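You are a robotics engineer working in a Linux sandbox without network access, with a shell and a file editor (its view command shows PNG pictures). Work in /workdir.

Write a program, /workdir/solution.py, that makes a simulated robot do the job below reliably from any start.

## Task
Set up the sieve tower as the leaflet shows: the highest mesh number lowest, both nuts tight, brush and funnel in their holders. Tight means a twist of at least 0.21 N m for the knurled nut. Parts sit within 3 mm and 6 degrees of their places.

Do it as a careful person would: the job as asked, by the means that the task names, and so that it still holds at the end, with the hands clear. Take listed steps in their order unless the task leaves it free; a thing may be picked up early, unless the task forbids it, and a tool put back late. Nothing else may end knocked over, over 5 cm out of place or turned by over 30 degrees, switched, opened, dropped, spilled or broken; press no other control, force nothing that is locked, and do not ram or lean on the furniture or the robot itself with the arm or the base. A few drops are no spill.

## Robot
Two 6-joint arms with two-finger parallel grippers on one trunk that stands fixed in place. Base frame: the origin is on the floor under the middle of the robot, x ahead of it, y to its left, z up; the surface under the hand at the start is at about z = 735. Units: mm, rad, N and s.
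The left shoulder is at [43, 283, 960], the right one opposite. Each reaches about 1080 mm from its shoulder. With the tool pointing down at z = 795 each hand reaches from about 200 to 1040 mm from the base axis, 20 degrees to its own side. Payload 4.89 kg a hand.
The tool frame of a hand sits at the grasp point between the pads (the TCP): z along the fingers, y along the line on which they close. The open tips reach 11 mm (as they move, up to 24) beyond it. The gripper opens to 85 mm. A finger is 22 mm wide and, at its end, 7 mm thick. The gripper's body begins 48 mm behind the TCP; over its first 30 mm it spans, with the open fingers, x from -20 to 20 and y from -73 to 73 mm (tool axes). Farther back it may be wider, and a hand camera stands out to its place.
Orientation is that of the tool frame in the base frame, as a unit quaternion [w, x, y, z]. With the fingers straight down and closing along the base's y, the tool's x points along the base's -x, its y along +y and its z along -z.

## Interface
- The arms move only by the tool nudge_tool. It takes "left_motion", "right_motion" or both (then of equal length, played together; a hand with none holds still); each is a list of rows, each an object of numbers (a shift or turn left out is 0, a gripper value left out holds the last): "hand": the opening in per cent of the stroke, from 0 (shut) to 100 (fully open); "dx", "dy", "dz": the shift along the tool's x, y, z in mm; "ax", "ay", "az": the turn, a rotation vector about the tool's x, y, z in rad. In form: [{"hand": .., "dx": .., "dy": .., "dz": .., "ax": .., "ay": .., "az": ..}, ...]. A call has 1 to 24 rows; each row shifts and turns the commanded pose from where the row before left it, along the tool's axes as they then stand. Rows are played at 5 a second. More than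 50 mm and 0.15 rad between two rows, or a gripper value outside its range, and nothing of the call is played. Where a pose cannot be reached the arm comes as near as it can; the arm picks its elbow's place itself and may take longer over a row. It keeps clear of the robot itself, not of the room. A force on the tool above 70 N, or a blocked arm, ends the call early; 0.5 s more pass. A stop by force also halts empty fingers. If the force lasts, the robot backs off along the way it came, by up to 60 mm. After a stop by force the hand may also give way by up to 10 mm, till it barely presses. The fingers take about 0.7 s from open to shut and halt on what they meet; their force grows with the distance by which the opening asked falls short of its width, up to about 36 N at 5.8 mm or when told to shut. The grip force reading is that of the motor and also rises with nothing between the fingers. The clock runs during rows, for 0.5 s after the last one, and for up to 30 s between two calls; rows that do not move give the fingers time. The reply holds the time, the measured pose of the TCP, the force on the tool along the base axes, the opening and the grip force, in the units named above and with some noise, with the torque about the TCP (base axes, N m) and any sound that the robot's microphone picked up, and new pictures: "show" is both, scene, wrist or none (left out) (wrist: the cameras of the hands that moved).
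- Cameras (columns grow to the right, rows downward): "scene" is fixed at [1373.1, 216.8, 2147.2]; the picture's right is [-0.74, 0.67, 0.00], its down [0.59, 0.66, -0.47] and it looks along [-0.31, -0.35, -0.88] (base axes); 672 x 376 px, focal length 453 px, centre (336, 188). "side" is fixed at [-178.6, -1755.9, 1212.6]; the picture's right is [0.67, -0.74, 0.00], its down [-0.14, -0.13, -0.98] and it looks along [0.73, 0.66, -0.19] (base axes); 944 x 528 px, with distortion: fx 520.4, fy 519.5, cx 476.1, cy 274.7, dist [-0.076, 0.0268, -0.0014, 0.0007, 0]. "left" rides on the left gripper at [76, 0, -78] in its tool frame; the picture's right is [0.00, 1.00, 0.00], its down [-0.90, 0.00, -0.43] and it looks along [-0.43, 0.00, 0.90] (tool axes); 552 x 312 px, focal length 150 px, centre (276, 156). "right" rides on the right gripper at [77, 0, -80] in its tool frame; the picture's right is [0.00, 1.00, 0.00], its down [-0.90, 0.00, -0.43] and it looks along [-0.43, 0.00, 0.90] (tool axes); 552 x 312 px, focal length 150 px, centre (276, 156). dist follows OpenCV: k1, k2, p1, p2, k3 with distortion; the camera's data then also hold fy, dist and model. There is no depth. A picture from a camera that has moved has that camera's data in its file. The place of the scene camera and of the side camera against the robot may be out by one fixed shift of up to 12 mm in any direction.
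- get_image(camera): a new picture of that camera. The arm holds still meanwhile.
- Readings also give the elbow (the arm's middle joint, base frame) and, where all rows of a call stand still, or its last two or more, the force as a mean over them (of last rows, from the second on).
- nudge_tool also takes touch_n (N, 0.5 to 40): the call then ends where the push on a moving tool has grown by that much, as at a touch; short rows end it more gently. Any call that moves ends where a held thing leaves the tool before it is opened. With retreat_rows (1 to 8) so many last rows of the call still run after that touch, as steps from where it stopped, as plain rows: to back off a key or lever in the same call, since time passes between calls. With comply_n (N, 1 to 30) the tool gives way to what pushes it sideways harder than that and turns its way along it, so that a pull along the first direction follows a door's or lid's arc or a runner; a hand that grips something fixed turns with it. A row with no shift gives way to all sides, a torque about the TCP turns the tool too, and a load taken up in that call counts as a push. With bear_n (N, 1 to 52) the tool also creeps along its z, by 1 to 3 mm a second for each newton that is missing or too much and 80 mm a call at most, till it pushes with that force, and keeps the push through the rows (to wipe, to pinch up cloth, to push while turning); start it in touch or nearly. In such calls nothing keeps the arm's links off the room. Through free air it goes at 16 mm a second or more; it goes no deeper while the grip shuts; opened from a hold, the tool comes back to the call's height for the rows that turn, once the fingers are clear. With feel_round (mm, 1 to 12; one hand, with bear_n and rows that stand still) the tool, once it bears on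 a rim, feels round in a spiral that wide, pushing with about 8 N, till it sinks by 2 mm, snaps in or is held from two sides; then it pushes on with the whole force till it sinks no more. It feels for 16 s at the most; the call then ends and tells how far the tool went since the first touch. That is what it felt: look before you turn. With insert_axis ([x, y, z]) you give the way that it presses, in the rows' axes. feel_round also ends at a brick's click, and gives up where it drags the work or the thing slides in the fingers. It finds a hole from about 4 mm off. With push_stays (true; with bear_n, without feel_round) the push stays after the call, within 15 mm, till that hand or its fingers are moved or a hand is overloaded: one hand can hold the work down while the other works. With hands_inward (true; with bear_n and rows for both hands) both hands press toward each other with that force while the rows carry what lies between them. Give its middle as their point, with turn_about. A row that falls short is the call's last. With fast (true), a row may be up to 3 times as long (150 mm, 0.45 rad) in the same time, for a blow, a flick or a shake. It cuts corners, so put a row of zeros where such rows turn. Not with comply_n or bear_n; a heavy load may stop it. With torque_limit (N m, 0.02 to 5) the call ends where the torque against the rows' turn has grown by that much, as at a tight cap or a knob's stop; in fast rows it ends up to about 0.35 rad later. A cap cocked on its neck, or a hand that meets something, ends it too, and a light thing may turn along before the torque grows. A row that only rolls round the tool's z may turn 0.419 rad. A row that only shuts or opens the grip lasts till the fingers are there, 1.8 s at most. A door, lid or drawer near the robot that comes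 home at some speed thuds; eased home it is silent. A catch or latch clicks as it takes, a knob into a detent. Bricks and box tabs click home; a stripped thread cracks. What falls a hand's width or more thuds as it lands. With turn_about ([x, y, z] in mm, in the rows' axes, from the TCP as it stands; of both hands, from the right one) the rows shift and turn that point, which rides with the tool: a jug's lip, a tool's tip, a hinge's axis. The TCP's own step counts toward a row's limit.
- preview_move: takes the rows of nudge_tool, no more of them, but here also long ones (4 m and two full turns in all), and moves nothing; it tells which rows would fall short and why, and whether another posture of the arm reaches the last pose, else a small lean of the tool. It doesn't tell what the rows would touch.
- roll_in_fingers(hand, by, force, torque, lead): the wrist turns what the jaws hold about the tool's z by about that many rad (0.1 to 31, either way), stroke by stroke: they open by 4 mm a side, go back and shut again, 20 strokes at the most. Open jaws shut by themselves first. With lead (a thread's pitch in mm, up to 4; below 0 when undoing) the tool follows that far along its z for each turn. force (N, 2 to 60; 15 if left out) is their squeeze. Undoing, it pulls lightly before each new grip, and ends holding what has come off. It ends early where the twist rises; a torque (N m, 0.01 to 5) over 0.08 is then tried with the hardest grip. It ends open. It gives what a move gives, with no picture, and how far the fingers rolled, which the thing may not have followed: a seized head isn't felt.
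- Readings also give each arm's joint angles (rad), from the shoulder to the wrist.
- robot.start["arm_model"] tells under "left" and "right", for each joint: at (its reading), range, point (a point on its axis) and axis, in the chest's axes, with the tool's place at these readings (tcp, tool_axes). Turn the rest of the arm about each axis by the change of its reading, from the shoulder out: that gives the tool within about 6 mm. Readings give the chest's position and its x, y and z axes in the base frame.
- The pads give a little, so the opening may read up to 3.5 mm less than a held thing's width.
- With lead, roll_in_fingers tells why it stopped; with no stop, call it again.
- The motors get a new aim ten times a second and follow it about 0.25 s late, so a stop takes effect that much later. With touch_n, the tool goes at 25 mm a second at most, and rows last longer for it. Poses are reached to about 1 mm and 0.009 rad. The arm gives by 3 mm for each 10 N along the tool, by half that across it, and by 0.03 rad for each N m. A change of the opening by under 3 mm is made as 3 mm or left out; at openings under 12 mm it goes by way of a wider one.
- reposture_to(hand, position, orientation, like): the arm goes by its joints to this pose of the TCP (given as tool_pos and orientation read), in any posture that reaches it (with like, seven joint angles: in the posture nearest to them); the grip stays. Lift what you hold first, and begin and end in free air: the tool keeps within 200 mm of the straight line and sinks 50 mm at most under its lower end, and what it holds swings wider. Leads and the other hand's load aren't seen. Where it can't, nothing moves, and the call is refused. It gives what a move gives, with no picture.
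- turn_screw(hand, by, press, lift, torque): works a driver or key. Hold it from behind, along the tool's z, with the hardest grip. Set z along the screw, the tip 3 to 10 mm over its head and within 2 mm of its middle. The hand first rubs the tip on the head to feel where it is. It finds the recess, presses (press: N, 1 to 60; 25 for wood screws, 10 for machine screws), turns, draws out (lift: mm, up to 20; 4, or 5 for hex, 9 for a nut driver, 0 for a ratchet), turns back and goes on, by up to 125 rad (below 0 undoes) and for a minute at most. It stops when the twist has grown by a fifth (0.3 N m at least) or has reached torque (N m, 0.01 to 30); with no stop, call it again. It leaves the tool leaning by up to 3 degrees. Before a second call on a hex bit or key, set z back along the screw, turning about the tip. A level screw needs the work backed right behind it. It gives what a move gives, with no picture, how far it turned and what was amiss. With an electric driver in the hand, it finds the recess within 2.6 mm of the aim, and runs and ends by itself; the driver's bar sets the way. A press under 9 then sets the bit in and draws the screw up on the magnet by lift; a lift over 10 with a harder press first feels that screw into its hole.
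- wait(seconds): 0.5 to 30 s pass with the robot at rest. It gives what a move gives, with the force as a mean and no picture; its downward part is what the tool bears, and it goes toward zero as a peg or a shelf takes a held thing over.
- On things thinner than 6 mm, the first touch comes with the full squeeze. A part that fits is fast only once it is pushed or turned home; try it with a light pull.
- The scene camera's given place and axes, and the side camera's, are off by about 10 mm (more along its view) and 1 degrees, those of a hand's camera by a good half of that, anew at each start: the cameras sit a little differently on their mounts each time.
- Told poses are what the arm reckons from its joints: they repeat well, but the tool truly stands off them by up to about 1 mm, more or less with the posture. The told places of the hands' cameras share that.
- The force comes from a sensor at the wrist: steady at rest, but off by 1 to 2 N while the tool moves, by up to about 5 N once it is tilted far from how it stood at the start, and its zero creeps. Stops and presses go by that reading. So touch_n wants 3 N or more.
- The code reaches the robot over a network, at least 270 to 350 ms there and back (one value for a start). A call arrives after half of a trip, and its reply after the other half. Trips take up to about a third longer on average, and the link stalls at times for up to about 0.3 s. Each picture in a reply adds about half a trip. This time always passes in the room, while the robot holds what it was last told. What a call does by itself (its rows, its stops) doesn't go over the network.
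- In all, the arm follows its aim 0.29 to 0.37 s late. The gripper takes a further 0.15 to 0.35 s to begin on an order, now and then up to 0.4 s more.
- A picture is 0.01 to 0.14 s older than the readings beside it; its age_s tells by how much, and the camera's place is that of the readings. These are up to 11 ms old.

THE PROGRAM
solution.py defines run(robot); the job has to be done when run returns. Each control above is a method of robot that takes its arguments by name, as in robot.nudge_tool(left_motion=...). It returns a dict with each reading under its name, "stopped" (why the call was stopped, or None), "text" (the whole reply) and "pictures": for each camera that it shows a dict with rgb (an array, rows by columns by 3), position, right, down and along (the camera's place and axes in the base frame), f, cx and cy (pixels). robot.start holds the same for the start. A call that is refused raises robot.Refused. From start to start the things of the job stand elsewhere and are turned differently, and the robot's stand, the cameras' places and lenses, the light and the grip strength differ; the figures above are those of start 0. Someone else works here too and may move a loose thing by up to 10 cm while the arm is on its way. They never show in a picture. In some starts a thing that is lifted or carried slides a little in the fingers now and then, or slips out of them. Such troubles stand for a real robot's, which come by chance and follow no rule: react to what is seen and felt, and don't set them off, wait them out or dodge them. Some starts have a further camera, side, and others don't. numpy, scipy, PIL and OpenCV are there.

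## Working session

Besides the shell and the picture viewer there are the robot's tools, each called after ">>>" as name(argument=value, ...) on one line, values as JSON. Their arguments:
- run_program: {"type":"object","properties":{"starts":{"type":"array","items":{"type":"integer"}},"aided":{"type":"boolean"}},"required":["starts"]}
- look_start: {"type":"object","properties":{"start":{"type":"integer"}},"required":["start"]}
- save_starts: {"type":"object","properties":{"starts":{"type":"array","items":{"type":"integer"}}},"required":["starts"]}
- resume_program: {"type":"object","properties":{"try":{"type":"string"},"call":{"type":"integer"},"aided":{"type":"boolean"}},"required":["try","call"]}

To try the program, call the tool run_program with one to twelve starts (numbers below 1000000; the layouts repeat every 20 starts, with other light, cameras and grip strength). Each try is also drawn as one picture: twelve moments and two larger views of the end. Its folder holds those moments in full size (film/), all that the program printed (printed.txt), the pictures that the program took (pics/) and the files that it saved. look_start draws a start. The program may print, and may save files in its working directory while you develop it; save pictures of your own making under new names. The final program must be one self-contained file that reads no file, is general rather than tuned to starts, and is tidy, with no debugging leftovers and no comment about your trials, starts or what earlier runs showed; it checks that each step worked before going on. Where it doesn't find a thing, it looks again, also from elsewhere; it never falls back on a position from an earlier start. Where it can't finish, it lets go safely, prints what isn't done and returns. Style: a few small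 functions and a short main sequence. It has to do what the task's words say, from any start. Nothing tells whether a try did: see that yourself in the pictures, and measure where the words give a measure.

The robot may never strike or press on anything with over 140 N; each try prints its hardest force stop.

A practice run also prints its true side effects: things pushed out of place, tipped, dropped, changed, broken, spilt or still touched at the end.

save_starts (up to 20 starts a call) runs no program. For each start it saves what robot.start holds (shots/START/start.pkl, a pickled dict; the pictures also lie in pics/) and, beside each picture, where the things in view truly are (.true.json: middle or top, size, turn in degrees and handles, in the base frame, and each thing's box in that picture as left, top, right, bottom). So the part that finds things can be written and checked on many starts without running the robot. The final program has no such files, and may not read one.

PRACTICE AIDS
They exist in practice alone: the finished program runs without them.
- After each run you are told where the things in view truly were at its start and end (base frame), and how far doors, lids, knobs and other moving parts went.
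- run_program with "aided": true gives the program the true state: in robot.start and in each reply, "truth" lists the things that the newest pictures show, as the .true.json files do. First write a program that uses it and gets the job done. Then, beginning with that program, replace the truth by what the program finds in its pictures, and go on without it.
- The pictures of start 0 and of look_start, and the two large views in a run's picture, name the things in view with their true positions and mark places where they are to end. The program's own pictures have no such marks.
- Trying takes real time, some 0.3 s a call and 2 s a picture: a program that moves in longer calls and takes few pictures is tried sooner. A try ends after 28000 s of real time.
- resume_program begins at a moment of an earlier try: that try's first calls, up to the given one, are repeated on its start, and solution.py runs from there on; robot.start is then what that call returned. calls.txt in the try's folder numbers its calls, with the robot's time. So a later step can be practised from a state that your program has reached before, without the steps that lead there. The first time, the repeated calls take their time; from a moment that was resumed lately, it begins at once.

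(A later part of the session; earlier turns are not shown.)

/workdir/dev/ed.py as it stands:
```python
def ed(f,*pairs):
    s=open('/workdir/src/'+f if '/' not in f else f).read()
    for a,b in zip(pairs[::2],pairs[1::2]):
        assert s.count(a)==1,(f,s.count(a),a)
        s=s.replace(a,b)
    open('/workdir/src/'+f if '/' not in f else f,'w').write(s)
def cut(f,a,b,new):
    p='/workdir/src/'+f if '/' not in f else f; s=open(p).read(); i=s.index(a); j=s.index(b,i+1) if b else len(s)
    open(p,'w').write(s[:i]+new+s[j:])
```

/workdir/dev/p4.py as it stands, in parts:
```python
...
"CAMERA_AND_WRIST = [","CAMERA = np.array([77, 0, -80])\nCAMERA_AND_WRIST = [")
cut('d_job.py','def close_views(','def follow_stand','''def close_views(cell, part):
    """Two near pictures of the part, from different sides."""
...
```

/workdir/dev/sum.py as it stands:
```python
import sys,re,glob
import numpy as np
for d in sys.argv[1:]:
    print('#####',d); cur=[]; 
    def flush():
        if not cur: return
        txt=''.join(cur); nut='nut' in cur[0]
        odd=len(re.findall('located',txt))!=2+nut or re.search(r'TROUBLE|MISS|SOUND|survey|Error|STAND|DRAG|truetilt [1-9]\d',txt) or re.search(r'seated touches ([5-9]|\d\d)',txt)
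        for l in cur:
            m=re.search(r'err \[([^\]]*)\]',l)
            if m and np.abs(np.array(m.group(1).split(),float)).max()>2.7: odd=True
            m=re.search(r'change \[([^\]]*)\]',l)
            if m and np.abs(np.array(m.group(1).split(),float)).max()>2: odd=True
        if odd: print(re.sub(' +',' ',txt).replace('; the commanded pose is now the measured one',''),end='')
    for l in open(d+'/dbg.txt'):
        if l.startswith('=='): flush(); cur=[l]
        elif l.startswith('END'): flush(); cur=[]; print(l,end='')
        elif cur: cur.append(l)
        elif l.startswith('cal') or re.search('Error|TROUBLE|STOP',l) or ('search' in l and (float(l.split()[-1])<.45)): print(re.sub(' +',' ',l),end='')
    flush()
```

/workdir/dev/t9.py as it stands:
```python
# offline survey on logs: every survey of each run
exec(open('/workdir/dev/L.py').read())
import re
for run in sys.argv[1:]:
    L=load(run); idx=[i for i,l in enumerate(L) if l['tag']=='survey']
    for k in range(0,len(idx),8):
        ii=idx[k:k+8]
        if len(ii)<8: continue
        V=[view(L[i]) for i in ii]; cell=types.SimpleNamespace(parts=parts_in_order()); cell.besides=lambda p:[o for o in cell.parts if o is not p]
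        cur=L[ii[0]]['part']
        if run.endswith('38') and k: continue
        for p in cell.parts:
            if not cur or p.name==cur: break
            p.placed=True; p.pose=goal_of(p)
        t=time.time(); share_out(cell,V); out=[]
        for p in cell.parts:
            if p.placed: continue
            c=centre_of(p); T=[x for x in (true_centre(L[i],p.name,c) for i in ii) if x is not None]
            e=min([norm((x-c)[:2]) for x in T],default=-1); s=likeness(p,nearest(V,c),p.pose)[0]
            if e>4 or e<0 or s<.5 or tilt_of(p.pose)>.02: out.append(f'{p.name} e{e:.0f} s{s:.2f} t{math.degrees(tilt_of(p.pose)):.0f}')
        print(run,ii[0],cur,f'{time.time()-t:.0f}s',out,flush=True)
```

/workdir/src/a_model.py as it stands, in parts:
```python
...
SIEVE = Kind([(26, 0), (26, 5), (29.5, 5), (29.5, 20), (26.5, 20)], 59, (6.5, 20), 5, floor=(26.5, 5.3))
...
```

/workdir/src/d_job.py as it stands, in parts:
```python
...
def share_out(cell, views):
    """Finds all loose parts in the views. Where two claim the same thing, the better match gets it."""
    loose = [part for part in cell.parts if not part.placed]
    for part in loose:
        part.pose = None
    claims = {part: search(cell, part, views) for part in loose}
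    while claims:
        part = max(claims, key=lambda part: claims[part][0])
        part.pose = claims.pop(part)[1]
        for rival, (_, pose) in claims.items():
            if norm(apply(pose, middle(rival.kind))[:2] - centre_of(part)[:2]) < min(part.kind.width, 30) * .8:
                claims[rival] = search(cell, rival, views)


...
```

View /workdir/v/a.png

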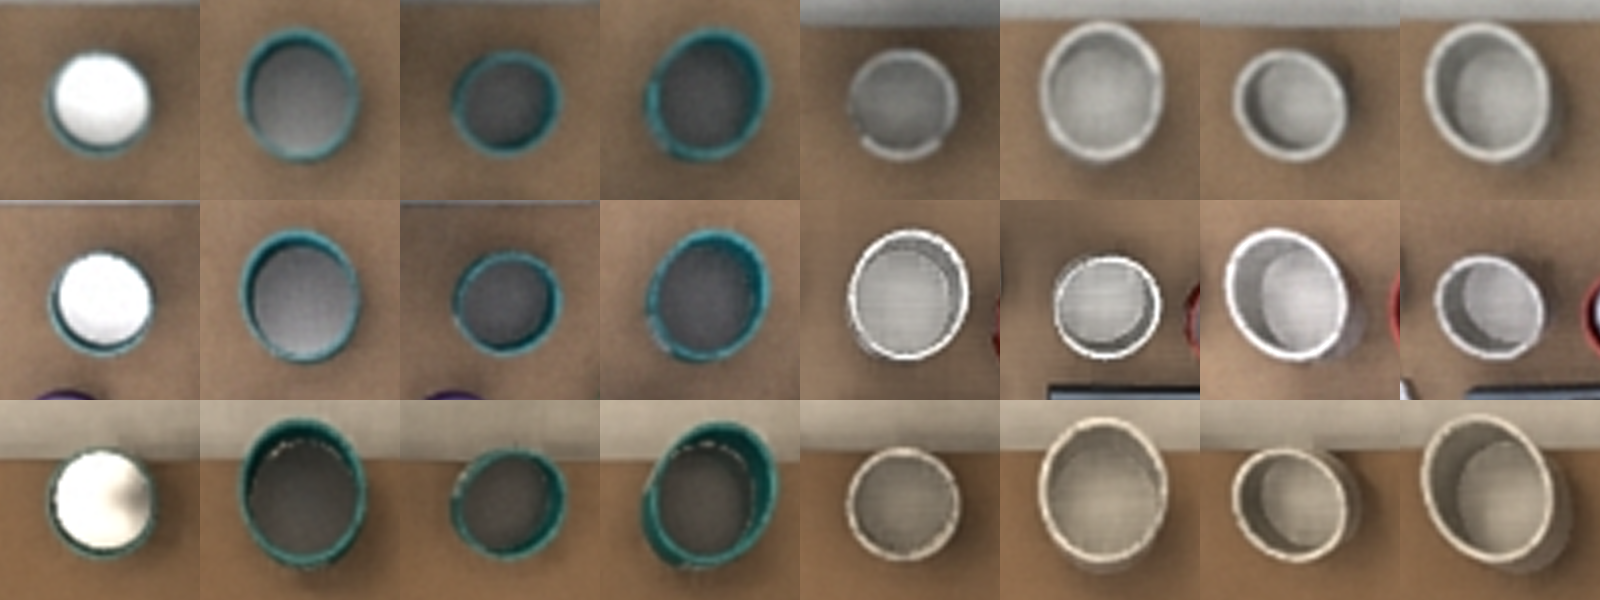

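```bash
cd /workdir && export OMP_NUM_THREADS=1 && cat > /tmp/e.py <<'E'
import sys; sys.path.insert(0,'dev')
from ed import *
ed('d_job.py',"        part = max(claims, key=lambda part: claims[part][0])\n",
"        part = max(claims, key=lambda part: claims[part][0] * (2 if part.kind is SIEVE else 1))    # by its colour\n")
E
python3 /tmp/e.py
(python3 dev/t9.py 018_start{36,37} 016_start{0,7} > /tmp/a.txt 2>&1 &  python3 dev/t9.py 017_start{4,3,9,13,16} > /tmp/b.txt 2>&1 &) ; for s in 21 23 27 29 30 31; do python3 dev/sum.py runs/018_start$s | cut -c1-190 | grep -v '^cal\|  search\|^ search' | head -60; done
```

```text
##### runs/018_start21
== sieve 325 call 149 clock 313 real 461
 located [33, 34] left [ 47.2 376.4 757. ] tilt 0 like 0.79 ex 0.61 err [-0.5 -1.2 0.5] truetilt 0 
 plan left to [-140. -90. 747.] angles [ 5.6 -10. 29.1]
 picked 35 w 58.9 shift [-0.4 0.3 0. ] err [-0.9 -1. 0.5] truetilt 0
 located [36, 37] right [-140. -90.3 757. ] tilt 0 like 0.84 ex 0.68 err [0.3 0.4 0.5] truetilt 0 
 plan right to [ 0. 0. 783.5] angles [-0. -0. -0.7]
 picked 38 w 58.2 shift [ 0.1 -0.3 -0. ] err [0.3 0.1 0.5] truetilt 0
 hold 39 w 58.2 change [0. 0. 0. 0. 0. 0.] err [-0.1 0.7 0.1] truetilt 0 angles [ 0.4 -0.2 44.7]
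 seated touches 1 [0.7] [ 0.2 -0.1 0.7] F [0.5, 0.2, 0.9]
 located [40, 41] right [ 0.6 0.7 794.1] tilt 1 like 0.80 ex 0.59 err [0.8 1.4 0.6] truetilt 0 GOAL
== sieve 80 call 378 clock 809 real 908
 located [60, 61] left [-211.9 361.4 753.3] tilt 22 like 0.90 ex 0.72 err [-0.6 -1.6 -0.2] truetilt 23 
 plan left to [-140. -90. 747.] angles [ 1.1 -22. 2.8]
 picked 62 w 59.2 shift [-0.2 0.2 -0.1] err [-0.8 -1.5 -0.2] truetilt 23
 located [63, 64] right [-141.3 -90.9 757. ] tilt 0 like 0.89 ex 0.74 err [-0. 0.8 0.5] truetilt 0 
 plan right to [ 0. 0. 843.5] angles [-0. -0. -1.]
 picked 65 w 58.9 shift [-0.1 0.1 0. ] err [-0.1 0.8 0.5] truetilt 0
 hold 66 w 58.9 change [0. 0. 0. 0. 0. 0.] err [0. 0.1 0.6] truetilt 0 angles [-0. 0. 45.]
 seated touches 1 [-0.] [ 0.5 -0.4 -0. ] F [-0.3, 0.4, 1.1]
 located [67, 68] right [ 0.8 0.5 854.7] tilt 1 like 0.89 ex 0.79 err [0. 1.2 1.2] truetilt 0 GOAL
== lid call 551 clock 1180 real 1245
 located [81, 82] left [-200.5 13.7 758.5] tilt 0 like 0.70 ex 0.56 err [-1.2 -1.3 1. ] truetilt 0 
 plan left to [ 0. 0. 888.5] angles [ 0. -0. -0.2]
 picked 83 w 25.6 shift [ 0.2 -0. 0. ] err [-1. -1.3 1. ] truetilt 0
 hold 84 w 25.6 change [-1.7 0. 2.3 -0. 0.3 0. ] err [-1.9 -2.3 3.3] truetilt 0 angles [-0.3 -0.2 44.9]
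 seated touches 1 [0.1] [-0.4 0.1 0.1] F [0.5, 0.1, 0.7]
 located [85, 86] left [ 0.4 0.4 900. ] tilt 2 like 0.77 ex 0.63 err [-1.4 -1.2 0.5] truetilt 0 GOAL
== right buffer call 638 clock 1369 real 1430
 located [93, 94] right [-120.1 -429.6 741. ] tilt 0 like 0.76 ex 0.59 err [0.2 0.1 0.5] truetilt 180 
 plan right to [ 0. -70. 923.] angles [-0. 0. 0.3]
 TROUBLE 660 <run_path>.Trouble: something is in the way [-119.9 -429.5 763.6] w 37.1
 located [95, 96] right [-119.9 -429.5 741. ] tilt 0 like 0.77 ex 0.57 err [0.4 0.2 0.5] truetilt 180 
 plan right to [ 0. -70. 923.] angles [ -0. -0. -44.6]
 picked 97 w 18.2 shift [-0.1 -0.2 0. ] err [ 0.2 -0. 0.5] truetilt 180
 hold 98 w 18.2 change [0. 0. 0. 0. 0. 0.] err [-0.4 0.9 0.5] truetilt 179 angles [-0.2 -0. 90.2]
 seated touches 1 [0.3] [-0.4 0. 0.3] F [0.0, -0.5, 0.4]
 located [99, 100] right [ 0.4 -70.6 929.5] tilt 0 like 0.64 ex 0.56 err [0.6 1.1 1. ] truetilt 180 GOAL
== left buffer call 705 clock 1511 real 1575
 TROUBLE 721 <run_path>.Trouble: something is in the way [ 30.4 -309.5 831.1] w 37.8
 located [102, 103] right [ 45.9 -293.8 753. ] tilt 0 like 0.82 ex 0.69 err [0.1 0.9 0.5] truetilt 0 
 plan right to [-140. 0. 747.] angles [ 5.8 22.2 -14.7]
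 picked 104 w 18.9 shift [ 0.4 -0.1 -0. ] err [0.5 0.8 0.5] truetilt 0
 located [105, 106] right [-139.4 0.1 753. ] tilt 0 like 0.71 ex 0.64 err [-0.1 0.8 0.5] truetilt 0 
 plan left to [ 0. 70. 923.] angles [ 0. -0. 0.3]
 picked 107 w 19.2 shift [-0.1 -0.5 -0. ] err [-1.2 -1.5 0.5] truetilt 0
 hold 108 w 19.2 change [0. 0. 0. 0. 0. 0.] err [-0.4 -0.9 0.3] truetilt 0 angles [-0. 0.2 90. ]
 seated touches 1 [0.1] [0.3 0.1 0.1] F [0.3, -0.2, 0.9]
 located [109, 110] left [ -0.1 69.9 929.4] tilt 0 like 0.64 ex 0.64 err [-0.7 -1.7 0.9] truetilt 0 GOAL
== brush call 979 clock 2408 real 3312
 located [133, 134] right [ 4.1 -304.7 794.7] tilt 0 like 0.59 ex 0.60 err [0.3 1. 0.3] truetilt 0 
 plan right to [-56. 66. 763.] angles [ 0.1 -28.6 0.2]
 picked 135 w 12.2 shift [ 4.3 -0.1 0. ] err [4.8 1.1 0.3] truetilt 0
 hold 136 w 12.2 change [-0. 0. 0. 0. 0. 0.] err [4.5 0.5 0.4] truetilt 0 angles [ -0.2 -29. -0. ]
 STOP 1015 stopped in row 2 (right hand): it sank and bears again, or is held from two sides
 seated touches 4 [24.8 24.8 -0.3 -0.3] [ 3.7 -0.5 -0.3] F [-0.4, -0.3, 1.5]
 located [137, 138] left [-56.8 65.8 811.1] tilt 1 like 0.51 ex 0.59 err [-1.4 -1.6 0.7] truetilt 0 GOAL
 RECHECK right nut [0.06, 0.08, 0.05, 0.0, -0.08, -0.04, -0.11, -0.15]
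 RECHECK left nut [0.08, 0.06, 0.01, -0.01, -0.05, -0.03, -0.24, -0.16]
END calls 1080 clock 2603 real 3682 pics 139 undone []
##### runs/018_start23
== catch pan call 104 clock 172 real 331
 located [27, 28] left [-138.6 128.1 759.5] tilt 0 like 0.78 ex 0.69 err [-0.3 -0.2 1.1] truetilt 0 
 plan left to [ 0. 0. 763.5] angles [-0. -0. -0.]
 picked 29 w 57.7 shift [-0.3 -0.6 0. ] err [-0.6 -0.8 1.1] truetilt 0
 hold 30 w 57.7 change [0. 0. 0. 0. 0. 0.] err [-1.1 1.5 0.7] truetilt 0 angles [ -0. -0.1 -44.8]
 seated touches 2 [3.2 2.7] [-0. 0.3 2.7] F [-0.3, 0.5, 0.2]
 located [31, 32] left [ 0.4 -0.9 777.7] tilt 4 like 0.78 ex 0.76 err [-0.2 -0.2 0.3] truetilt 4 
 plan right to [ 0. 0. 763.5] angles [-3.9 0. 30. ]
 picked 33 w 59.1 shift [ 0.1 -0.4 0. ] err [-0.1 -1. -0.4] truetilt 4
 hold 34 w 59.1 change [0. 0. 0. 0. 0. 0.] err [-0.6 0.1 -1.4] truetilt 2 angles [ -0. -0.1 -45.1]
 seated touches 1 [-0.1] [ 0.4 0.7 -0.1] F [-0.8, -0.3, 1.3]
 located [35, 36] right [ 1.3 0.2 774.9] tilt 0 like 0.67 ex 0.57 err [ 0.7 -0.6 -1.2] truetilt 0 GOAL
== sieve 200 call 240 clock 487 real 595
 located [43, 44] left [-209.9 351.3 753.7] tilt 23 like 0.78 ex 0.62 err [ 0.2 -0.2 0.4] truetilt 23 
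 plan left to [-140. 45. 747.] angles [ 0. -0.4 2.2]
 picked 45 w 58.8 shift [-0.5 -0.1 -0.2] err [-0.3 -0.2 0.1] truetilt 23
 located [46, 47] left [-140.1 45.1 757. ] tilt 0 like 0.81 ex 0.67 err [-0.8 -0.2 0.6] truetilt 0 
 plan left to [ 0. 0. 798.5] angles [ 0. -0. -1.]
 picked 48 w 58.0 shift [-0.3 -0.1 -0. ] err [-1.1 -0.3 0.6] truetilt 0
 hold 49 w 58.0 change [0. 0. 0. 0. 0. 0.] err [0.1 0.7 1.2] truetilt 0 angles [ -0.1 0. -45. ]
 seated touches 1 [0.4] [ 0.6 -0.3 0.4] F [-1.0, -0.1, 0.5]
 located [50, 51] left [ 0.2 -0.9 808.8] tilt 0 like 0.84 ex 0.73 err [-0.4 -0.2 0.4] truetilt 0 GOAL
== brush call 946 clock 2156 real 3031
 located [128, 129] right [ 5.2 -304.8 794.7] tilt 0 like 0.62 ex 0.61 err [ 0.1 -0.6 -0.4] truetilt 0 
 plan right to [-56. 66. 763.] angles [ 0.1 -28.6 0.2]
 picked 130 w 12.0 shift [ 4.7 -0.1 0. ] err [ 4.9 -0.7 -0.4] truetilt 0
 hold 131 w 12.0 change [0. 0. 0. 0. 0. 0.] err [ 5. -0.6 -0.6] truetilt 0 angles [ -0.4 -28.6 -0.4]
 STOP 983 stopped in row 2 (right hand): it sank and bears again, or is held from two sides
 seated touches 4 [25.5 25.5 -0.2 -0.2] [ 3.6 0.2 -0.2] F [1.2, -0.3, 0.3]
 located [132, 133] left [-57.5 66.5 810.8] tilt 2 like 0.52 ex 0.61 err [-1.1 0.2 0.5] truetilt 0 GOAL
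 RECHECK right nut [0.3]
 RECHECK left nut [-0.05, -0.1, -0.07, -0.11, -0.11, -0.18, -0.15, -0.21]
END calls 1044 clock 2333 real 3324 pics 134 undone []
##### runs/018_start27
== sieve 200 call 203 clock 401 real 532
 located [39, 40] left [-148.6 395.7 757. ] tilt 0 like 0.82 ex 0.72 err [ 1.3 -0.5 0.6] truetilt 0 
 plan left to [-140. -135. 747.] angles [ 9.4 33.1 -15.9]
 picked 41 w 58.8 shift [-0.7 -0.8 -0. ] err [ 0.5 -1.3 0.6] truetilt 0
 located [42, 43] right [-139.5 -136.8 757. ] tilt 0 like 0.83 ex 0.68 err [-1.1 -0.3 0.5] truetilt 0 
 plan right to [ 0. 0. 798.5] angles [-0. -0. -1.3]
 picked 44 w 58.5 shift [-0.1 0.5 -0. ] err [-1.1 0.3 0.5] truetilt 0
 hold 45 w 58.5 change [0. 0. 0. 0. 0. 0.] err [-1.1 -0.3 1. ] truetilt 1 angles [ 0.2 0.2 45. ]
 seated touches 1 [0.3] [-0.8 0.7 0.3] F [0.1, -0.2, 0.5]
 located [46, 47] right [ -0.7 0.2 808.8] tilt 1 like 0.83 ex 0.69 err [-0.6 0.1 0.3] truetilt 0 GOAL
== sieve 80 call 387 clock 778 real 886
 located [60, 61] left [-175.1 280.8 757. ] tilt 0 like 0.88 ex 0.82 err [ 0.9 -0.4 0.6] truetilt 0 
 plan left to [-140. -135. 747.] angles [ 0.4 34.4 -0.7]
 picked 62 w 58.5 shift [ 0.3 -0.6 -0. ] err [ 1.2 -1. 0.6] truetilt 0
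 located [63, 64] right [-138.9 -137.1 757. ] tilt 0 like 0.89 ex 0.75 err [-0.4 -0.6 0.5] truetilt 0 
 plan right to [ 0. 0. 843.5] angles [-0. -0. -1.3]
 picked 65 w 58.5 shift [ 0.2 -0.1 0. ] err [-0.3 -0.7 0.5] truetilt 0
 hold 66 w 58.5 change [0. 0. 0. 0. 0. 0.] err [-0.8 0.3 0.2] truetilt 0 angles [-0.3 0.1 44.9]
 seated touches 1 [0.6] [ 0.6 -0.3 0.6] F [0.7, -0.3, 1.8]
 located [67, 68] right [ 0.3 -0.2 854. ] tilt 1 like 0.90 ex 0.76 err [-0.6 -0.4 0.5] truetilt 0 GOAL
== right buffer call 664 clock 1333 real 1401
 located [93, 94] right [ -57.8 -383.9 753. ] tilt 0 like 0.85 ex 0.85 err [-0.7 -0.2 0.5] truetilt 0 
 plan right to [ 0. -70. 923.] angles [-0. 0. 0.2]
 picked 95 w 18.4 shift [ 0.4 0.1 -0. ] err [-0.3 -0. 0.5] truetilt 0
 hold 96 w 18.4 change [0. 0. 5.5 0. 0. 0. ] err [-0.8 -0.7 2.5] truetilt 1 angles [-0.3 0. 90. ]
 seated touches 1 [-2.5] [ 0. -0.1 -2.5] F [-0.2, -1.2, 3.4]
 located [97, 98] right [ -0.5 -69.5 929.5] tilt 0 like 0.62 ex 0.64 err [-1.2 -0.7 1.1] truetilt 0 GOAL
== left buffer call 719 clock 1439 real 1509
 located [99, 100] right [ -9.8 -346. 753. ] tilt 0 like 0.84 ex 0.84 err [-0.8 -0.1 0.5] truetilt 0 
 plan right to [-140. 0. 747.] angles [ 8.1 -8.1 45.2]
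 picked 101 w 19.2 shift [ 0.6 -0.1 -0. ] err [-0.2 -0.2 0.5] truetilt 0
 located [102, 103] right [-140.7 -0.4 753. ] tilt 0 like 0.79 ex 0.78 err [-1.6 0.2 0.5] truetilt 0 
 plan right to [ 0. 70. 923.] angles [ -0. 0. -119.8]
 picked 104 w 19.2 shift [-0.2 0.4 -0. ] err [-1.8 0.5 0.5] truetilt 0
 hold 105 w 19.2 change [0. 0. 0. 0. 0. 0.] err [-0.7 0.6 0.5] truetilt 0 angles [-0.1 0.2 90. ]
 seated touches 1 [0.2] [0.1 0.3 0.2] F [1.0, -0.1, 1.9]
 located [106, 107] left [ -0.8 70.1 929. ] tilt 0 like 0.67 ex 0.74 err [ 0.3 -1. 0.6] truetilt 0 GOAL
== left nut call 867 clock 1908 real 2386
 located [116, 117] right [-216.4 -304.9 747.8] tilt 93 like 0.64 ex 0.71 err [-0.5 0.4 0.4] truetilt 90 
 plan NONE
 TROUBLE 883 <run_path>.Trouble: no way was found to grasp the left nut [-219.8 -307.5 816.6] w 42.0
 located [118, 119] right [-216.3 -305. 747.9] tilt 89 like 0.60 ex 0.71 err [-0.5 0.3 0.4] truetilt 90 
 plan right to [-143. -3. 756.] angles [-2.7 31.6 4.8]
 picked 120 w 26.0 shift [ 0. -0.1 -0. ] err [-0.5 0.2 0.4] truetilt 90
 located [121, 122] right [-145.6 -6.6 753.5] tilt 0 like 0.77 ex 0.70 err [-1.5 -0.1 1. ] truetilt 180 
 plan right to [ 0. 70. 935.] angles [ -0. 0. -119.6]
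 picked 123 w 26.0 shift [-0.5 -0. -0. ] err [-2.1 -0.1 1. ] truetilt 180
 hold 124 w 26.0 change [0. 0. 0. 0. 0. 0.] err [0.5 0.4 0.8] truetilt 180 angles [ 0. -0. 0.2]
 seated touches 1 [7.5] [0.5 0.3 7.5] F [2.0, -0.8, 0.1]
 located [125, 126] left [ -0.6 70.6 941.5] tilt 0 like 0.70 ex 0.73 err [ 1.5 -0.5 0.1] truetilt 180 GOAL
 roll [476.0, 167.5, 962.2] ['clock: 2181.3', 'fingers rolled: 18.675', 'strokes: 7']
 roll [476.6, 168.6, 963.4] ['clock: 2245.9', 'fingers rolled: 15.708', 'strokes: 6']
 TROUBLE 969 <run_path>.Trouble: the left nut did not come tight [ -0.6 71.7 962.8] w 39.3
 located [127, 128] left [ 0.4 71.1 941.7] tilt 180 like 0.68 ex 0.76 err [1.5 0.1 0.3] truetilt 180 
 plan left to [-140. 6.5 761. ] angles [-0.4 57.3 0.4]
 picked 129 w 26.0 shift [ 0. -0.1 -0. ] err [1.5 0. 0.3] truetilt 180
 STOP 988 stopped in row 3 (left hand): the held thing left the tool
 SOUND 988 ['heard: thud']
 TROUBLE 988 <run_path>.Trouble: stopped in row 3 (left hand): the held thing left the tool [ 12.2 71.8 1022.4] w 0.0
##### runs/018_start29
== sieve 200 call 195 clock 382 real 509
 located [39, 40] left [ 70.7 243.8 757. ] tilt 0 like 0.85 ex 0.57 err [ 1.1 -0.2 0.3] truetilt 0 
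 plan left to [ 0. 0. 798.5] angles [-0. -0. -1.4]
 picked 41 w 58.5 shift [-0.7 0.4 0. ] err [0.3 0.2 0.3] truetilt 0
 STOP 225 stopped in row 4 (left hand): the held thing left the tool
 TROUBLE 225 <run_path>.Trouble: stopped in row 4 (left hand): the held thing left the tool [ 60.2 205.6 884. ] w 6.9
 MISS [42, 43] [-121. 28.5 757. ] tilt 0 like 0.01 err [-180.2 -177. 0.3] truetilt 0
 survey 249
 located [52, 53] left [ 61. 205.4 757. ] tilt 0 like 0.80 ex 0.46 err [1.5 0.3 0.3] truetilt 0 
 plan left to [ 0. 0. 798.5] angles [-0. -0. 13.7]
 picked 54 w 57.9 shift [-0.8 -0. 0. ] err [0.8 0.3 0.3] truetilt 0
 hold 55 w 57.9 change [0. 0. 0. 0. 0. 0.] err [0.5 0.6 0.4] truetilt 0 angles [-0.3 0.1 45.2]
 seated touches 1 [0.5] [0.8 0. 0.5] F [-0.3, 0.0, 0.7]
 located [56, 57] left [ 0.8 -0.8 808. ] tilt 2 like 0.76 ex 0.55 err [ 0.7 -0. -0.7] truetilt 0 GOAL
== sieve 100 call 369 clock 726 real 816
 located [64, 65] left [-51.6 385.2 757. ] tilt 0 like 0.73 ex 0.53 err [ 0.5 -0.1 0.3] truetilt 0 
 plan left to [-140. 45. 747.] angles [ 5.6 -10. 29.5]
 picked 66 w 58.5 shift [-0.4 -0.2 0. ] err [-0. -0.3 0.3] truetilt 0
 located [67, 68] left [-139.8 44.7 757. ] tilt 0 like 0.77 ex 0.57 err [ 1. -0.8 0.3] truetilt 0 
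 plan left to [ 0. 0. 828.5] angles [ 0. -0. -0.4]
 picked 69 w 57.9 shift [-0.9 0.3 -0. ] err [ 0.2 -0.5 0.2] truetilt 0
 hold 70 w 57.9 change [0. 0. 0. 0. 0. 0.] err [ 0.3 -0.1 -0.1] truetilt 0 angles [-0.4 -0.2 44.9]
 seated touches 1 [0.9] [ 0.5 -0.2 0.9] F [0.1, 0.3, 1.2]
 located [71, 72] left [ 1.5 -0.1 838.6] tilt 2 like 0.77 ex 0.50 err [ 1.4 0.7 -0.2] truetilt 0 GOAL
== sieve 80 call 449 clock 878 real 947
 located [73, 74] left [-139.2 379.8 757. ] tilt 0 like 0.84 ex 0.62 err [ 0.9 -0.6 0.3] truetilt 0 
 plan left to [ 0. 0. 843.5] angles [ 0. -0. -0.5]
 picked 75 w 57.3 shift [-0.5 0.2 0. ] err [ 0.4 -0.4 0.3] truetilt 0
 STOP 478 stopped in row 7 (left hand): the held thing left the tool
 SOUND 478 ['heard: thud']
 TROUBLE 478 <run_path>.Trouble: stopped in row 7 (left hand): the held thing left the tool [-71.1 194.1 995.7] w 2.4
 MISS [76, 77] [-81.2 210.4 777.1] tilt 89 like 0.17 err [ 5.2 -28. 20.4] truetilt 0
 survey 487
 located [86, 87] left [-84.7 237.6 757. ] tilt 0 like 0.85 ex 0.59 err [ 1.6 -0.8 0.3] truetilt 0 
 plan left to [ 0. 0. 843.5] angles [ -0. -0. -16.4]
 picked 88 w 57.6 shift [-0.8 0.8 -0. ] err [0.8 0.1 0.2] truetilt 0
 hold 89 w 57.6 change [0. 0. 0. 0. 0. 0.] err [0.3 0.5 0.6] truetilt 0 angles [ 0.1 0.3 44.9]
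 seated touches 1 [0.4] [ 0.1 -0.3 0.4] F [-0.1, -0.1, 0.5]
 located [90, 91] left [ 1. -0.2 853.8] tilt 1 like 0.87 ex 0.63 err [0.9 0.6 0. ] truetilt 0 GOAL
== lid call 658 clock 1319 real 1348
 located [104, 105] right [-177. -146.3 758.5] tilt 0 like 0.72 ex 0.61 err [-0.7 -0.7 0.3] truetilt 0 
 plan right to [ 0. 0. 888.5] angles [-0. -0. -0.7]
 picked 106 w 25.5 shift [-0.4 0.4 0. ] err [-1.1 -0.4 0.3] truetilt 0
 hold 107 w 25.5 change [0. 0. 0. 0. 0. 0.] err [-0.2 -0.6 5.8] truetilt 0 angles [ 0.1 0. 45.4]
 seated touches 9 [5.9 5.7 5.6 5.7 5.5 5.7 5.9 5.5 5.9] [-0.9 1.2 5.9] F [0.6, -0.1, 1.5]
 located [108, 109] right [ -0.7 1.1 900.4] tilt 2 like 0.64 ex 0.54 err [-0.3 -0.4 0.2] truetilt 0 GOAL
== left nut call 982 clock 2089 real 2760
 located [136, 137] right [ 41. -206. 753.5] tilt 0 like 0.81 ex 0.76 err [-0.7 -0.4 0.3] truetilt 0 
 plan right to [ 0. 70. 935.] angles [ 0. -0. 0.4]
 picked 138 w 26.1 shift [0.3 0.3 0. ] err [-0.4 -0.2 0.3] truetilt 0
 STOP 1010 stopped in row 4 (right hand): the held thing left the tool
 TROUBLE 1010 <run_path>.Trouble: stopped in row 4 (right hand): the held thing left the tool [ 41.5 -206. 857.5] w 0.0
 located [139, 140] right [ 39.1 -205. 753.5] tilt 0 like 0.87 ex 0.77 err [-0.6 -0.5 0.3] truetilt 0 
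 plan right to [ 0. 70. 935.] angles [ 0. -0. -29.5]
 picked 141 w 27.3 shift [-0.1 -0.4 -0. ] err [-0.7 -0.8 0.3] truetilt 0
 STOP 1031 stopped in row 3 (right hand): the held thing left the tool
 TROUBLE 1031 <run_path>.Trouble: stopped in row 3 (right hand): the held thing left the tool [ 38.7 -205.4 845.8] w 0.0
 located [142, 143] right [ 39. -205.3 753.5] tilt 0 like 0.86 ex 0.79 err [-0.7 -0.8 0.3] truetilt 0 
 plan right to [ 0. 70. 935.] angles [-0. -0. 30.4]
##### runs/018_start30
== sieve 80 call 353 clock 686 real 791
 located [57, 58] left [-197.5 407. 753.7] tilt 25 like 0.79 ex 0.68 err [-0.8 0.6 -0.9] truetilt 26 
 plan left to [-140. 90. 747.] angles [ 9.4 0.1 90.7]
 picked 59 w 58.9 shift [-0.1 0.5 -0.2] err [-0.9 1. -1.2] truetilt 26
 located [60, 61] left [-139.8 89.3 757. ] tilt 0 like 0.88 ex 0.72 err [-0.5 0.9 0.3] truetilt 0 
 plan left to [ 0. 0. 843.5] angles [ 0. -0. -0.8]
 picked 62 w 58.9 shift [-0.2 0.2 0. ] err [-0.7 1.1 0.3] truetilt 0
 hold 63 w 58.9 change [0. 0. 0. 0. 0. 0.] err [-0.2 -0. -0.1] truetilt 0 angles [ 0. -0.1 45.3]
 seated touches 1 [0.9] [-0.4 -0.1 0.9] F [1.3, -0.4, 1.2]
 located [64, 65] left [ 0.4 1.8 853.8] tilt 1 like 0.89 ex 0.78 err [-0.1 0.8 0.1] truetilt 0 GOAL
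== left buffer call 680 clock 1334 real 1391
 TROUBLE 696 <run_path>.Trouble: something is in the way [ 20. -286.7 828.2] w 37.8
 located [97, 98] right [ 42.1 -285.7 753. ] tilt 0 like 0.81 ex 0.82 err [-0.3 0.5 -0.2] truetilt 0 
 plan right to [-140. 0. 747.] angles [ 5.9 22.2 -14.9]
 picked 99 w 19.5 shift [ 0.8 0.1 -0. ] err [ 0.5 0.6 -0.2] truetilt 0
 located [100, 101] right [-140.5 -0.2 753. ] tilt 0 like 0.70 ex 0.70 err [-0.8 -0. -0.2] truetilt 0 
 plan right to [ 0. 70. 923.] angles [ 0. -0. 0.2]
 picked 102 w 19.5 shift [ 0.2 -0.1 -0. ] err [-0.5 -0.1 -0.2] truetilt 0
 hold 103 w 19.5 change [0. 0. 0. 0. 0. 0.] err [-0.5 0.3 -0.2] truetilt 1 angles [ 0.2 0.1 90.2]
 seated touches 1 [-0.1] [-0.2 0.1 -0.1] F [-0.2, -0.7, 0.9]
 located [104, 105] left [ -0.2 69.9 928.7] tilt 0 like 0.64 ex 0.65 err [0.1 0.8 0. ] truetilt 0 GOAL
END calls 1051 clock 2362 real 3308 pics 134 undone []
##### runs/018_start31
== sieve 325 call 139 clock 298 real 429
 located [33, 34] left [-146.1 386.2 757. ] tilt 0 like 0.81 ex 0.69 err [0.2 1.8 0.6] truetilt 0 
 plan left to [-140. 45. 747.] angles [ 8. -8.2 44.4]
 picked 35 w 58.9 shift [-0.1 -0.3 -0. ] err [0. 1.4 0.6] truetilt 0
 located [36, 37] left [-140.8 46.4 757. ] tilt 0 like 0.84 ex 0.68 err [0.6 1. 0.6] truetilt 0 
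 plan left to [ 0. 0. 783.5] angles [ 0. -0. -1.]
 picked 38 w 58.9 shift [-0. 0.2 -0. ] err [0.5 1.2 0.6] truetilt 0
 hold 39 w 58.9 change [0. 0. 0. 0. 0. 0.] err [ 0.5 0. -0. ] truetilt 0 angles [ 0.2 0.2 45.2]
 seated touches 1 [0.4] [-0.5 -0.4 0.4] F [0.4, -0.2, 1.6]
 located [40, 41] left [ -0.2 0.7 793.9] tilt 1 like 0.81 ex 0.69 err [0.2 1.3 0.5] truetilt 0 GOAL
== sieve 80 call 364 clock 752 real 834
 located [60, 61] left [ 43.7 387.1 757. ] tilt 0 like 0.90 ex 0.80 err [0. 1.7 0.6] truetilt 0 
 plan left to [-140. 45. 747.] angles [ 8. -8.2 44. ]
 picked 62 w 58.9 shift [-0.3 -0. 0. ] err [-0.3 1.7 0.6] truetilt 0
 located [63, 64] left [-140.9 46.5 757. ] tilt 0 like 0.90 ex 0.75 err [0.4 1. 0.6] truetilt 0 
 plan left to [ 0. 0. 843.5] angles [ 0. -0. -1.1]
 picked 65 w 58.9 shift [-0.1 1.1 0. ] err [0.3 2.1 0.6] truetilt 0
 hold 66 w 58.9 change [0. 0. 0. 0. 0. 0.] err [0. 0.6 0.2] truetilt 0 angles [ 0.1 0. 45.2]
 seated touches 1 [0.8] [0.8 0.4 0.8] F [-0.1, -0.7, 0.8]
 located [67, 68] left [ 0.9 1.6 854. ] tilt 1 like 0.90 ex 0.81 err [0.2 1.3 0.6] truetilt 0 GOAL
== sieve 60 call 450 clock 935 real 990
 MISS [69, 70] [-112.4 186.7 757. ] tilt 0 like 0.00 err [ 18.9 -60.7 0.6] truetilt 0
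 survey 464
 located [79, 80] left [-130.5 248.5 757. ] tilt 0 like 0.88 ex 0.78 err [0.8 1. 0.6] truetilt 0 
 plan left to [ 0. 0. 858.5] angles [-0. -0. -1.5]
 picked 81 w 57.9 shift [-0.5 0.3 0. ] err [0.3 1.3 0.6] truetilt 0
 hold 82 w 57.3 change [0. 0. 0. 0. 0. 0.] err [-0.7 -0.4 1.3] truetilt 0 angles [-0.2 -0.1 44.7]
 seated touches 1 [1.] [ 0.3 -0.2 1. ] F [-0.4, -0.9, 0.6]
 located [83, 84] left [ 0.6 1.2 868.3] tilt 1 like 0.85 ex 0.74 err [-0. 1.8 -0.1] truetilt 0 GOAL
== clamp bar call 637 clock 1323 real 1371
 located [97, 98] right [-109. -397.3 752. ] tilt 0 like 0.80 ex 0.73 err [ 0.3 -0.2 0.6] truetilt 0 
 plan right to [-140. 0. 747.] angles [11.2 -2.6 76.9]
 picked 99 w 24.0 shift [ 0. -0.1 -0. ] err [ 0.3 -0.3 0.6] truetilt 0
 located [100, 101] right [-139.5 -0.3 752. ] tilt 0 like 0.86 ex 0.73 err [-0.3 -0.2 0.6] truetilt 0 
 plan left to [ 0. 0. 913.] angles [ 0. 0. 89.8]
 picked 102 w 24.0 shift [-1.1 -0.2 0. ] err [-1.2 1.1 0.6] truetilt 0
 hold 103 w 24.0 change [0. 0. 0. 0. 0. 0.] err [0.2 1.2 0.1] truetilt 1 angles [ 0.1 -0.4 90. ]
 seated touches 1 [0.2] [0.5 0.2 0.2] F [0.1, -0.9, 0.8]
 located [104, 105] left [ 0.4 0.3 918.3] tilt 0 like 0.65 ex 0.75 err [-0.2 0.9 0.9] truetilt 0 GOAL
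== left buffer call 752 clock 1579 real 1619
 located [112, 113] right [ 64. -315. 753.] tilt 0 like 0.81 ex 0.76 err [0.3 0.2 0.6] truetilt 0 
 plan right to [-140. 0. 747.] angles [-0. -0. 30.2]
 picked 114 w 18.2 shift [-0.3 -0.4 -0. ] err [-0. -0.2 0.6] truetilt 0
 located [115, 116] right [-138.7 0.3 753. ] tilt 0 like 0.72 ex 0.68 err [ 0.4 -0.7 0.6] truetilt 0 
 plan left to [ 0. 70. 923.] angles [ 0. -0. 0.2]
 picked 117 w 18.2 shift [-0.1 0.3 -0. ] err [0.6 1.2 0.6] truetilt 0
 STOP 818 stopped in row 2 (left hand): the held thing left the tool
 SOUND 818 ['heard: thud']
 TROUBLE 818 <run_path>.Trouble: stopped in row 2 (left hand): the held thing left the tool [-118.1 10.9 876.6] w 15.4
 located [118, 119] left [-118.2 11.8 753. ] tilt 0 like 0.81 ex 0.80 err [0.1 1.4 0.6] truetilt 0 
 plan left to [ 0. 70. 923.] angles [ 0. -0. -14.8]
 picked 120 w 19.2 shift [0.2 0.1 0. ] err [0.4 1.5 0.6] truetilt 0
 hold 121 w 19.2 change [0. 0. 0. 0. 0. 0.] err [-0. 0.2 1. ] truetilt 0 angles [-0. -0.2 90. ]
 seated touches 1 [0.3] [-0.2 -0.1 0.3] F [0.0, -0.9, 1.7]
 located [122, 123] left [ 0. 70.6 929.4] tilt 0 like 0.63 ex 0.66 err [0.4 1.2 1. ] truetilt 0 GOAL
== left nut call 931 clock 2103 real 2546
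 located [132, 133] right [-208.9 -308. 748.6] tilt 45 like 0.79 ex 0.80 err [0.4 0.1 1.2] truetilt 42 
 plan right to [-140. 0. 747.] angles [ -0.6 -10.3 -3.1]
 picked 134 w 25.9 shift [-0.2 0.3 -0.2] err [0.2 0.3 1. ] truetilt 42
```

```bash
cd /workdir && cat /tmp/a.txt /tmp/b.txt; grep -A4 -E '^== (brush|funnel)' runs/018*/dbg.txt | grep picked | sed 's/runs.018_start//; s/  */ /g; s/.dbg.txt//' | cut -c1-90; for s in 33 34 35 36 37; do echo "# $s"; grep -B2 -A1 -E 'TROUBLE|seated touches ([5-9]|[0-9][0-9])' runs/018_start$s/dbg.txt | sed 's/  */ /g' | grep -v 'STOP\|SOUND\|^--' | cut -c1-150; done
```

```text
21- picked 129 w 42.9 shift [ 0.8 -0.1 0. ] err [0.9 0.3 0.5] truetilt 0
21- picked 135 w 12.2 shift [ 4.3 -0.1 0. ] err [4.8 1.1 0.3] truetilt 0
23- picked 124 w 43.7 shift [-1.1 1. 0. ] err [-0.8 0. -0.1] truetilt 0
23- picked 130 w 12.0 shift [ 4.7 -0.1 0. ] err [ 4.9 -0.7 -0.4] truetilt 0
27- picked 153 w 43.5 shift [ 0.8 0.1 -0. ] err [-1. -0.5 0.5] truetilt 0
27- picked 159 w 12.1 shift [1.9 1.1 0. ] err [1.3 0.5 0.3] truetilt 0
29- picked 152 w 43.5 shift [-1. -0.8 -0. ] err [-1.5 -1.6 -0.2] truetilt 0
29- picked 158 w 12.0 shift [ 5.4 0.5 -0. ] err [ 5.2 0.3 -0.4] truetilt 0
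30- picked 124 w 42.9 shift [-0.8 0.4 0. ] err [-0.5 -0.5 -0.2] truetilt 0
30- picked 130 w 12.1 shift [ 0.7 -0.1 -0. ] err [ 1.3 0.1 -0.4] truetilt 0
31- picked 145 w 42.9 shift [ 0.6 -0.4 0. ] err [ 0.3 -0.4 0.6] truetilt 0
31- picked 151 w 12.2 shift [0.9 0.5 0. ] err [1.5 0. 0.4] truetilt 0
33- picked 141 w 42.9 shift [-0.6 -0.5 -0. ] err [ 0.3 -1.3 0.1] truetilt 0
33- picked 147 w 11.8 shift [ 3.2 0.3 -0. ] err [ 3.2 -0.6 -0.1] truetilt 0
34- picked 142 w 43.7 shift [-1. 1.6 0. ] err [-1. 1. 0.2] truetilt 0
34- picked 148 w 12.1 shift [2.7 0.4 0. ] err [ 2.4 0.4 -0. ] truetilt 0
35- picked 143 w 42.8 shift [-0. 0.4 0. ] err [ 0.1 -0.2 0.1] truetilt 0
35- picked 149 w 12.1 shift [ 1.2 -0. -0. ] err [ 0.9 0.1 -0.2] truetilt 0
36- picked 140 w 43.2 shift [-0.4 0.9 0. ] err [-0.6 0.6 0.4] truetilt 0
36- picked 146 w 12.0 shift [1.3 0.2 0. ] err [ 1. -0.6 0.2] truetilt 0
37- picked 125 w 42.8 shift [-0.1 0.7 0. ] err [-0.4 0.1 -0.1] truetilt 0
37- picked 131 w 12.0 shift [2.2 0.1 0. ] err [ 2.1 0.4 -0.4] truetilt 0
# 33
 located [51, 52] left [ -5.6 383. 757. ] tilt 0 like 0.82 ex 0.73 err [-0.8 0.7 0.6] truetilt 0 
 plan left to [ 0. 0. 828.5] angles [-0. 0. -0.5]
 TROUBLE 334 <run_path>.Trouble: something is in the way [ -5.2 383. 780.8] w 75.1
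 MISS [53, 54] [ 8.1 367.3 777.1] tilt 90 like 0.07 err [-16. 26.1 20.7] truetilt 0
# 34
 TROUBLE 649 <run_path>.Trouble: stopped in row 2 (right hand): the held thing left the tool; the commanded pose is now the measured one [ -32.7 -153.
 located [93, 94] right [ -33.9 -156.6 753. ] tilt 0 like 0.79 ex 0.69 err [-0.5 0.5 0.2] truetilt 0 
 plan right to [ 0. -70. 923.] angles [ 0. -0. 15.2]
 TROUBLE 664 <run_path>.Trouble: the right buffer is not seen between the fingers [ -34. -156.5 772.3] w 37.5
 MISS [96, 97] [ -18.5 -139.9 759.7] tilt 90 like 0.00 err [109. 11.2 6.9] truetilt 0
 picked 131 w 27.6 shift [0. 0.2 0. ] err [ 0.1 -1.8 0.9] truetilt 0
 TROUBLE 913 <run_path>.Trouble: stopped in row 2 (left hand): the held thing left the tool; the commanded pose is now the measured one [-118.5 11.1 8
 located [132, 133] left [-118.5 8.6 753.5] tilt 0 like 0.87 ex 0.81 err [ 0.9 -0.9 0.9] truetilt 0 
# 35
 picked 122 w 27.5 shift [-0.1 0.3 -0. ] err [-0.1 0.5 0.6] truetilt 0
 TROUBLE 857 <run_path>.Trouble: stopped in row 3 (right hand): the held thing left the tool; the commanded pose is now the measured one [ 72.8 -252.2
 MISS [123, 124] [ 74.2 -268.3 761.5] tilt 93 like 0.24 err [-2.6 7.1 8.6] truetilt 0
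# 36
# 37
 seated touches 6 [37.7 37.7 13.7 13.6 0. 0. ] [ 0.7 -1.2 0. ] F [-0.7, -0.5, 0.7]
 located [85, 86] right [ 0.3 -0.6 918.4] tilt 0 like 0.70 ex 0.75 err [ 0. -0.1 0.3] truetilt 0 GOAL
 located [93, 94] right [-213.2 -220.6 745.6] tilt 96 like 0.58 ex 0.63 err [0.6 0.7 0.4] truetilt 90 
 plan NONE
 TROUBLE 687 <run_path>.Trouble: no way was found to grasp the left buffer [-215.5 -220.5 816.8] w 37.6
 located [95, 96] right [-213.3 -220.9 745.7] tilt 93 like 0.53 ex 0.52 err [0.6 0.5 0.5] truetilt 90 
```

```bash
cd /workdir && cat dev/t6.py | head -60; cat /tmp/a.txt /tmp/b.txt; pgrep -af t9
```

```text
import sys,pickle,json,time,glob
exec(open('solution.py').read().split('# ================= DEBUG')[0])
np.set_printoptions(precision=0,suppress=True,linewidth=190)
TN={'catch pan':'catch pan','sieve 325':'purple sieve','sieve 200':'blue sieve','sieve 150':'teal sieve','sieve 100':'green sieve','sieve 80':'yellow sieve','sieve 60':'orange sieve','sieve 40':'red sieve','lid':'sieve lid','clamp bar':'clamp bar','right buffer':'rubber buffer','left buffer':'rubber buffer','right nut':'knurled nut','left nut':'knurled nut','funnel':'powder funnel','brush':'sieve brush'}
class R: pass
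for s in map(int,sys.argv[1:]):
    r=R(); r.start=pickle.load(open(f'shots/{s}/start.pkl','rb')); cell=Cell(r)
    if s==0: print(cell.arms[0].wrist(cell.arms[0].pose),cell.arms[1].wrist(cell.arms[1].pose))
    T={}
    for f in glob.glob(f'shots/{s}/pics/*.true.json'):
        for t in json.load(open(f))['things']: T[t['name'],tuple(t['centre'])]=t
    T=list(T.values()); b=[t for t in T if t['name']=='sieve brush'][0]['centre']; O=np.array([b[0]-4,b[1]+304.6,0])
    for a in cell.arms: a.stand=frame(O)
    for p in cell.parts:
        L=[t for t in T if t['name']==TN[p.name]]
        if not L: continue
        t=L[0]; T.remove(t); c=np.array(t['centre'])-O; turn=yawed(math.radians(t['yaw'])*(p.kind is CLAMP))
        if t['tilt']>3 and t['tilt']<170:
            d=min(((abs(c[0]-BOARD[0]),math.pi),(abs(c[0]-BOARD[1]),0),(abs(c[1]-400),math.pi/2),(abs(c[1]+400),-math.pi/2)))[1]
            turn=yawed(d)@pitched(math.radians(t['tilt']))
        p.pose=frame(c)@turn@frame(-middle(p.kind))
    out=[]; t0=time.time()
    for p in cell.parts:
        if p.pose is None: continue
        txt=''
        for k in range(3):
            try: end,(arm,pose,grasp)=next_move(cell,p)
            except TypeError as e: txt+=' FAIL'+str(centre_of(p)); break
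            sp=Space(arm,cell.besides(p),p.kind.width+16); s1=sp.strain(off_ground(pose@grasp,p.kind)); s2,e=easiest_hold(sp,p.kind,end,grasp); A=np.degrees(angles_of(pose@grasp)); B=np.degrees(angles_of(e@grasp))
            txt+=f" {arm.name[0]}({norm(A[:2]):.0f},{A[2]:.0f}|{s1:.0f})>({norm(B[:2]):.0f},{B[2]:.0f}|{s2:.0f})"; p.pose=end
            if np.allclose(end,goal_of(p)): break
        out.append(p.name.replace('sieve ','')+txt)
    print(s,O[:2],round(time.time()-t0),'; '.join(out))
```

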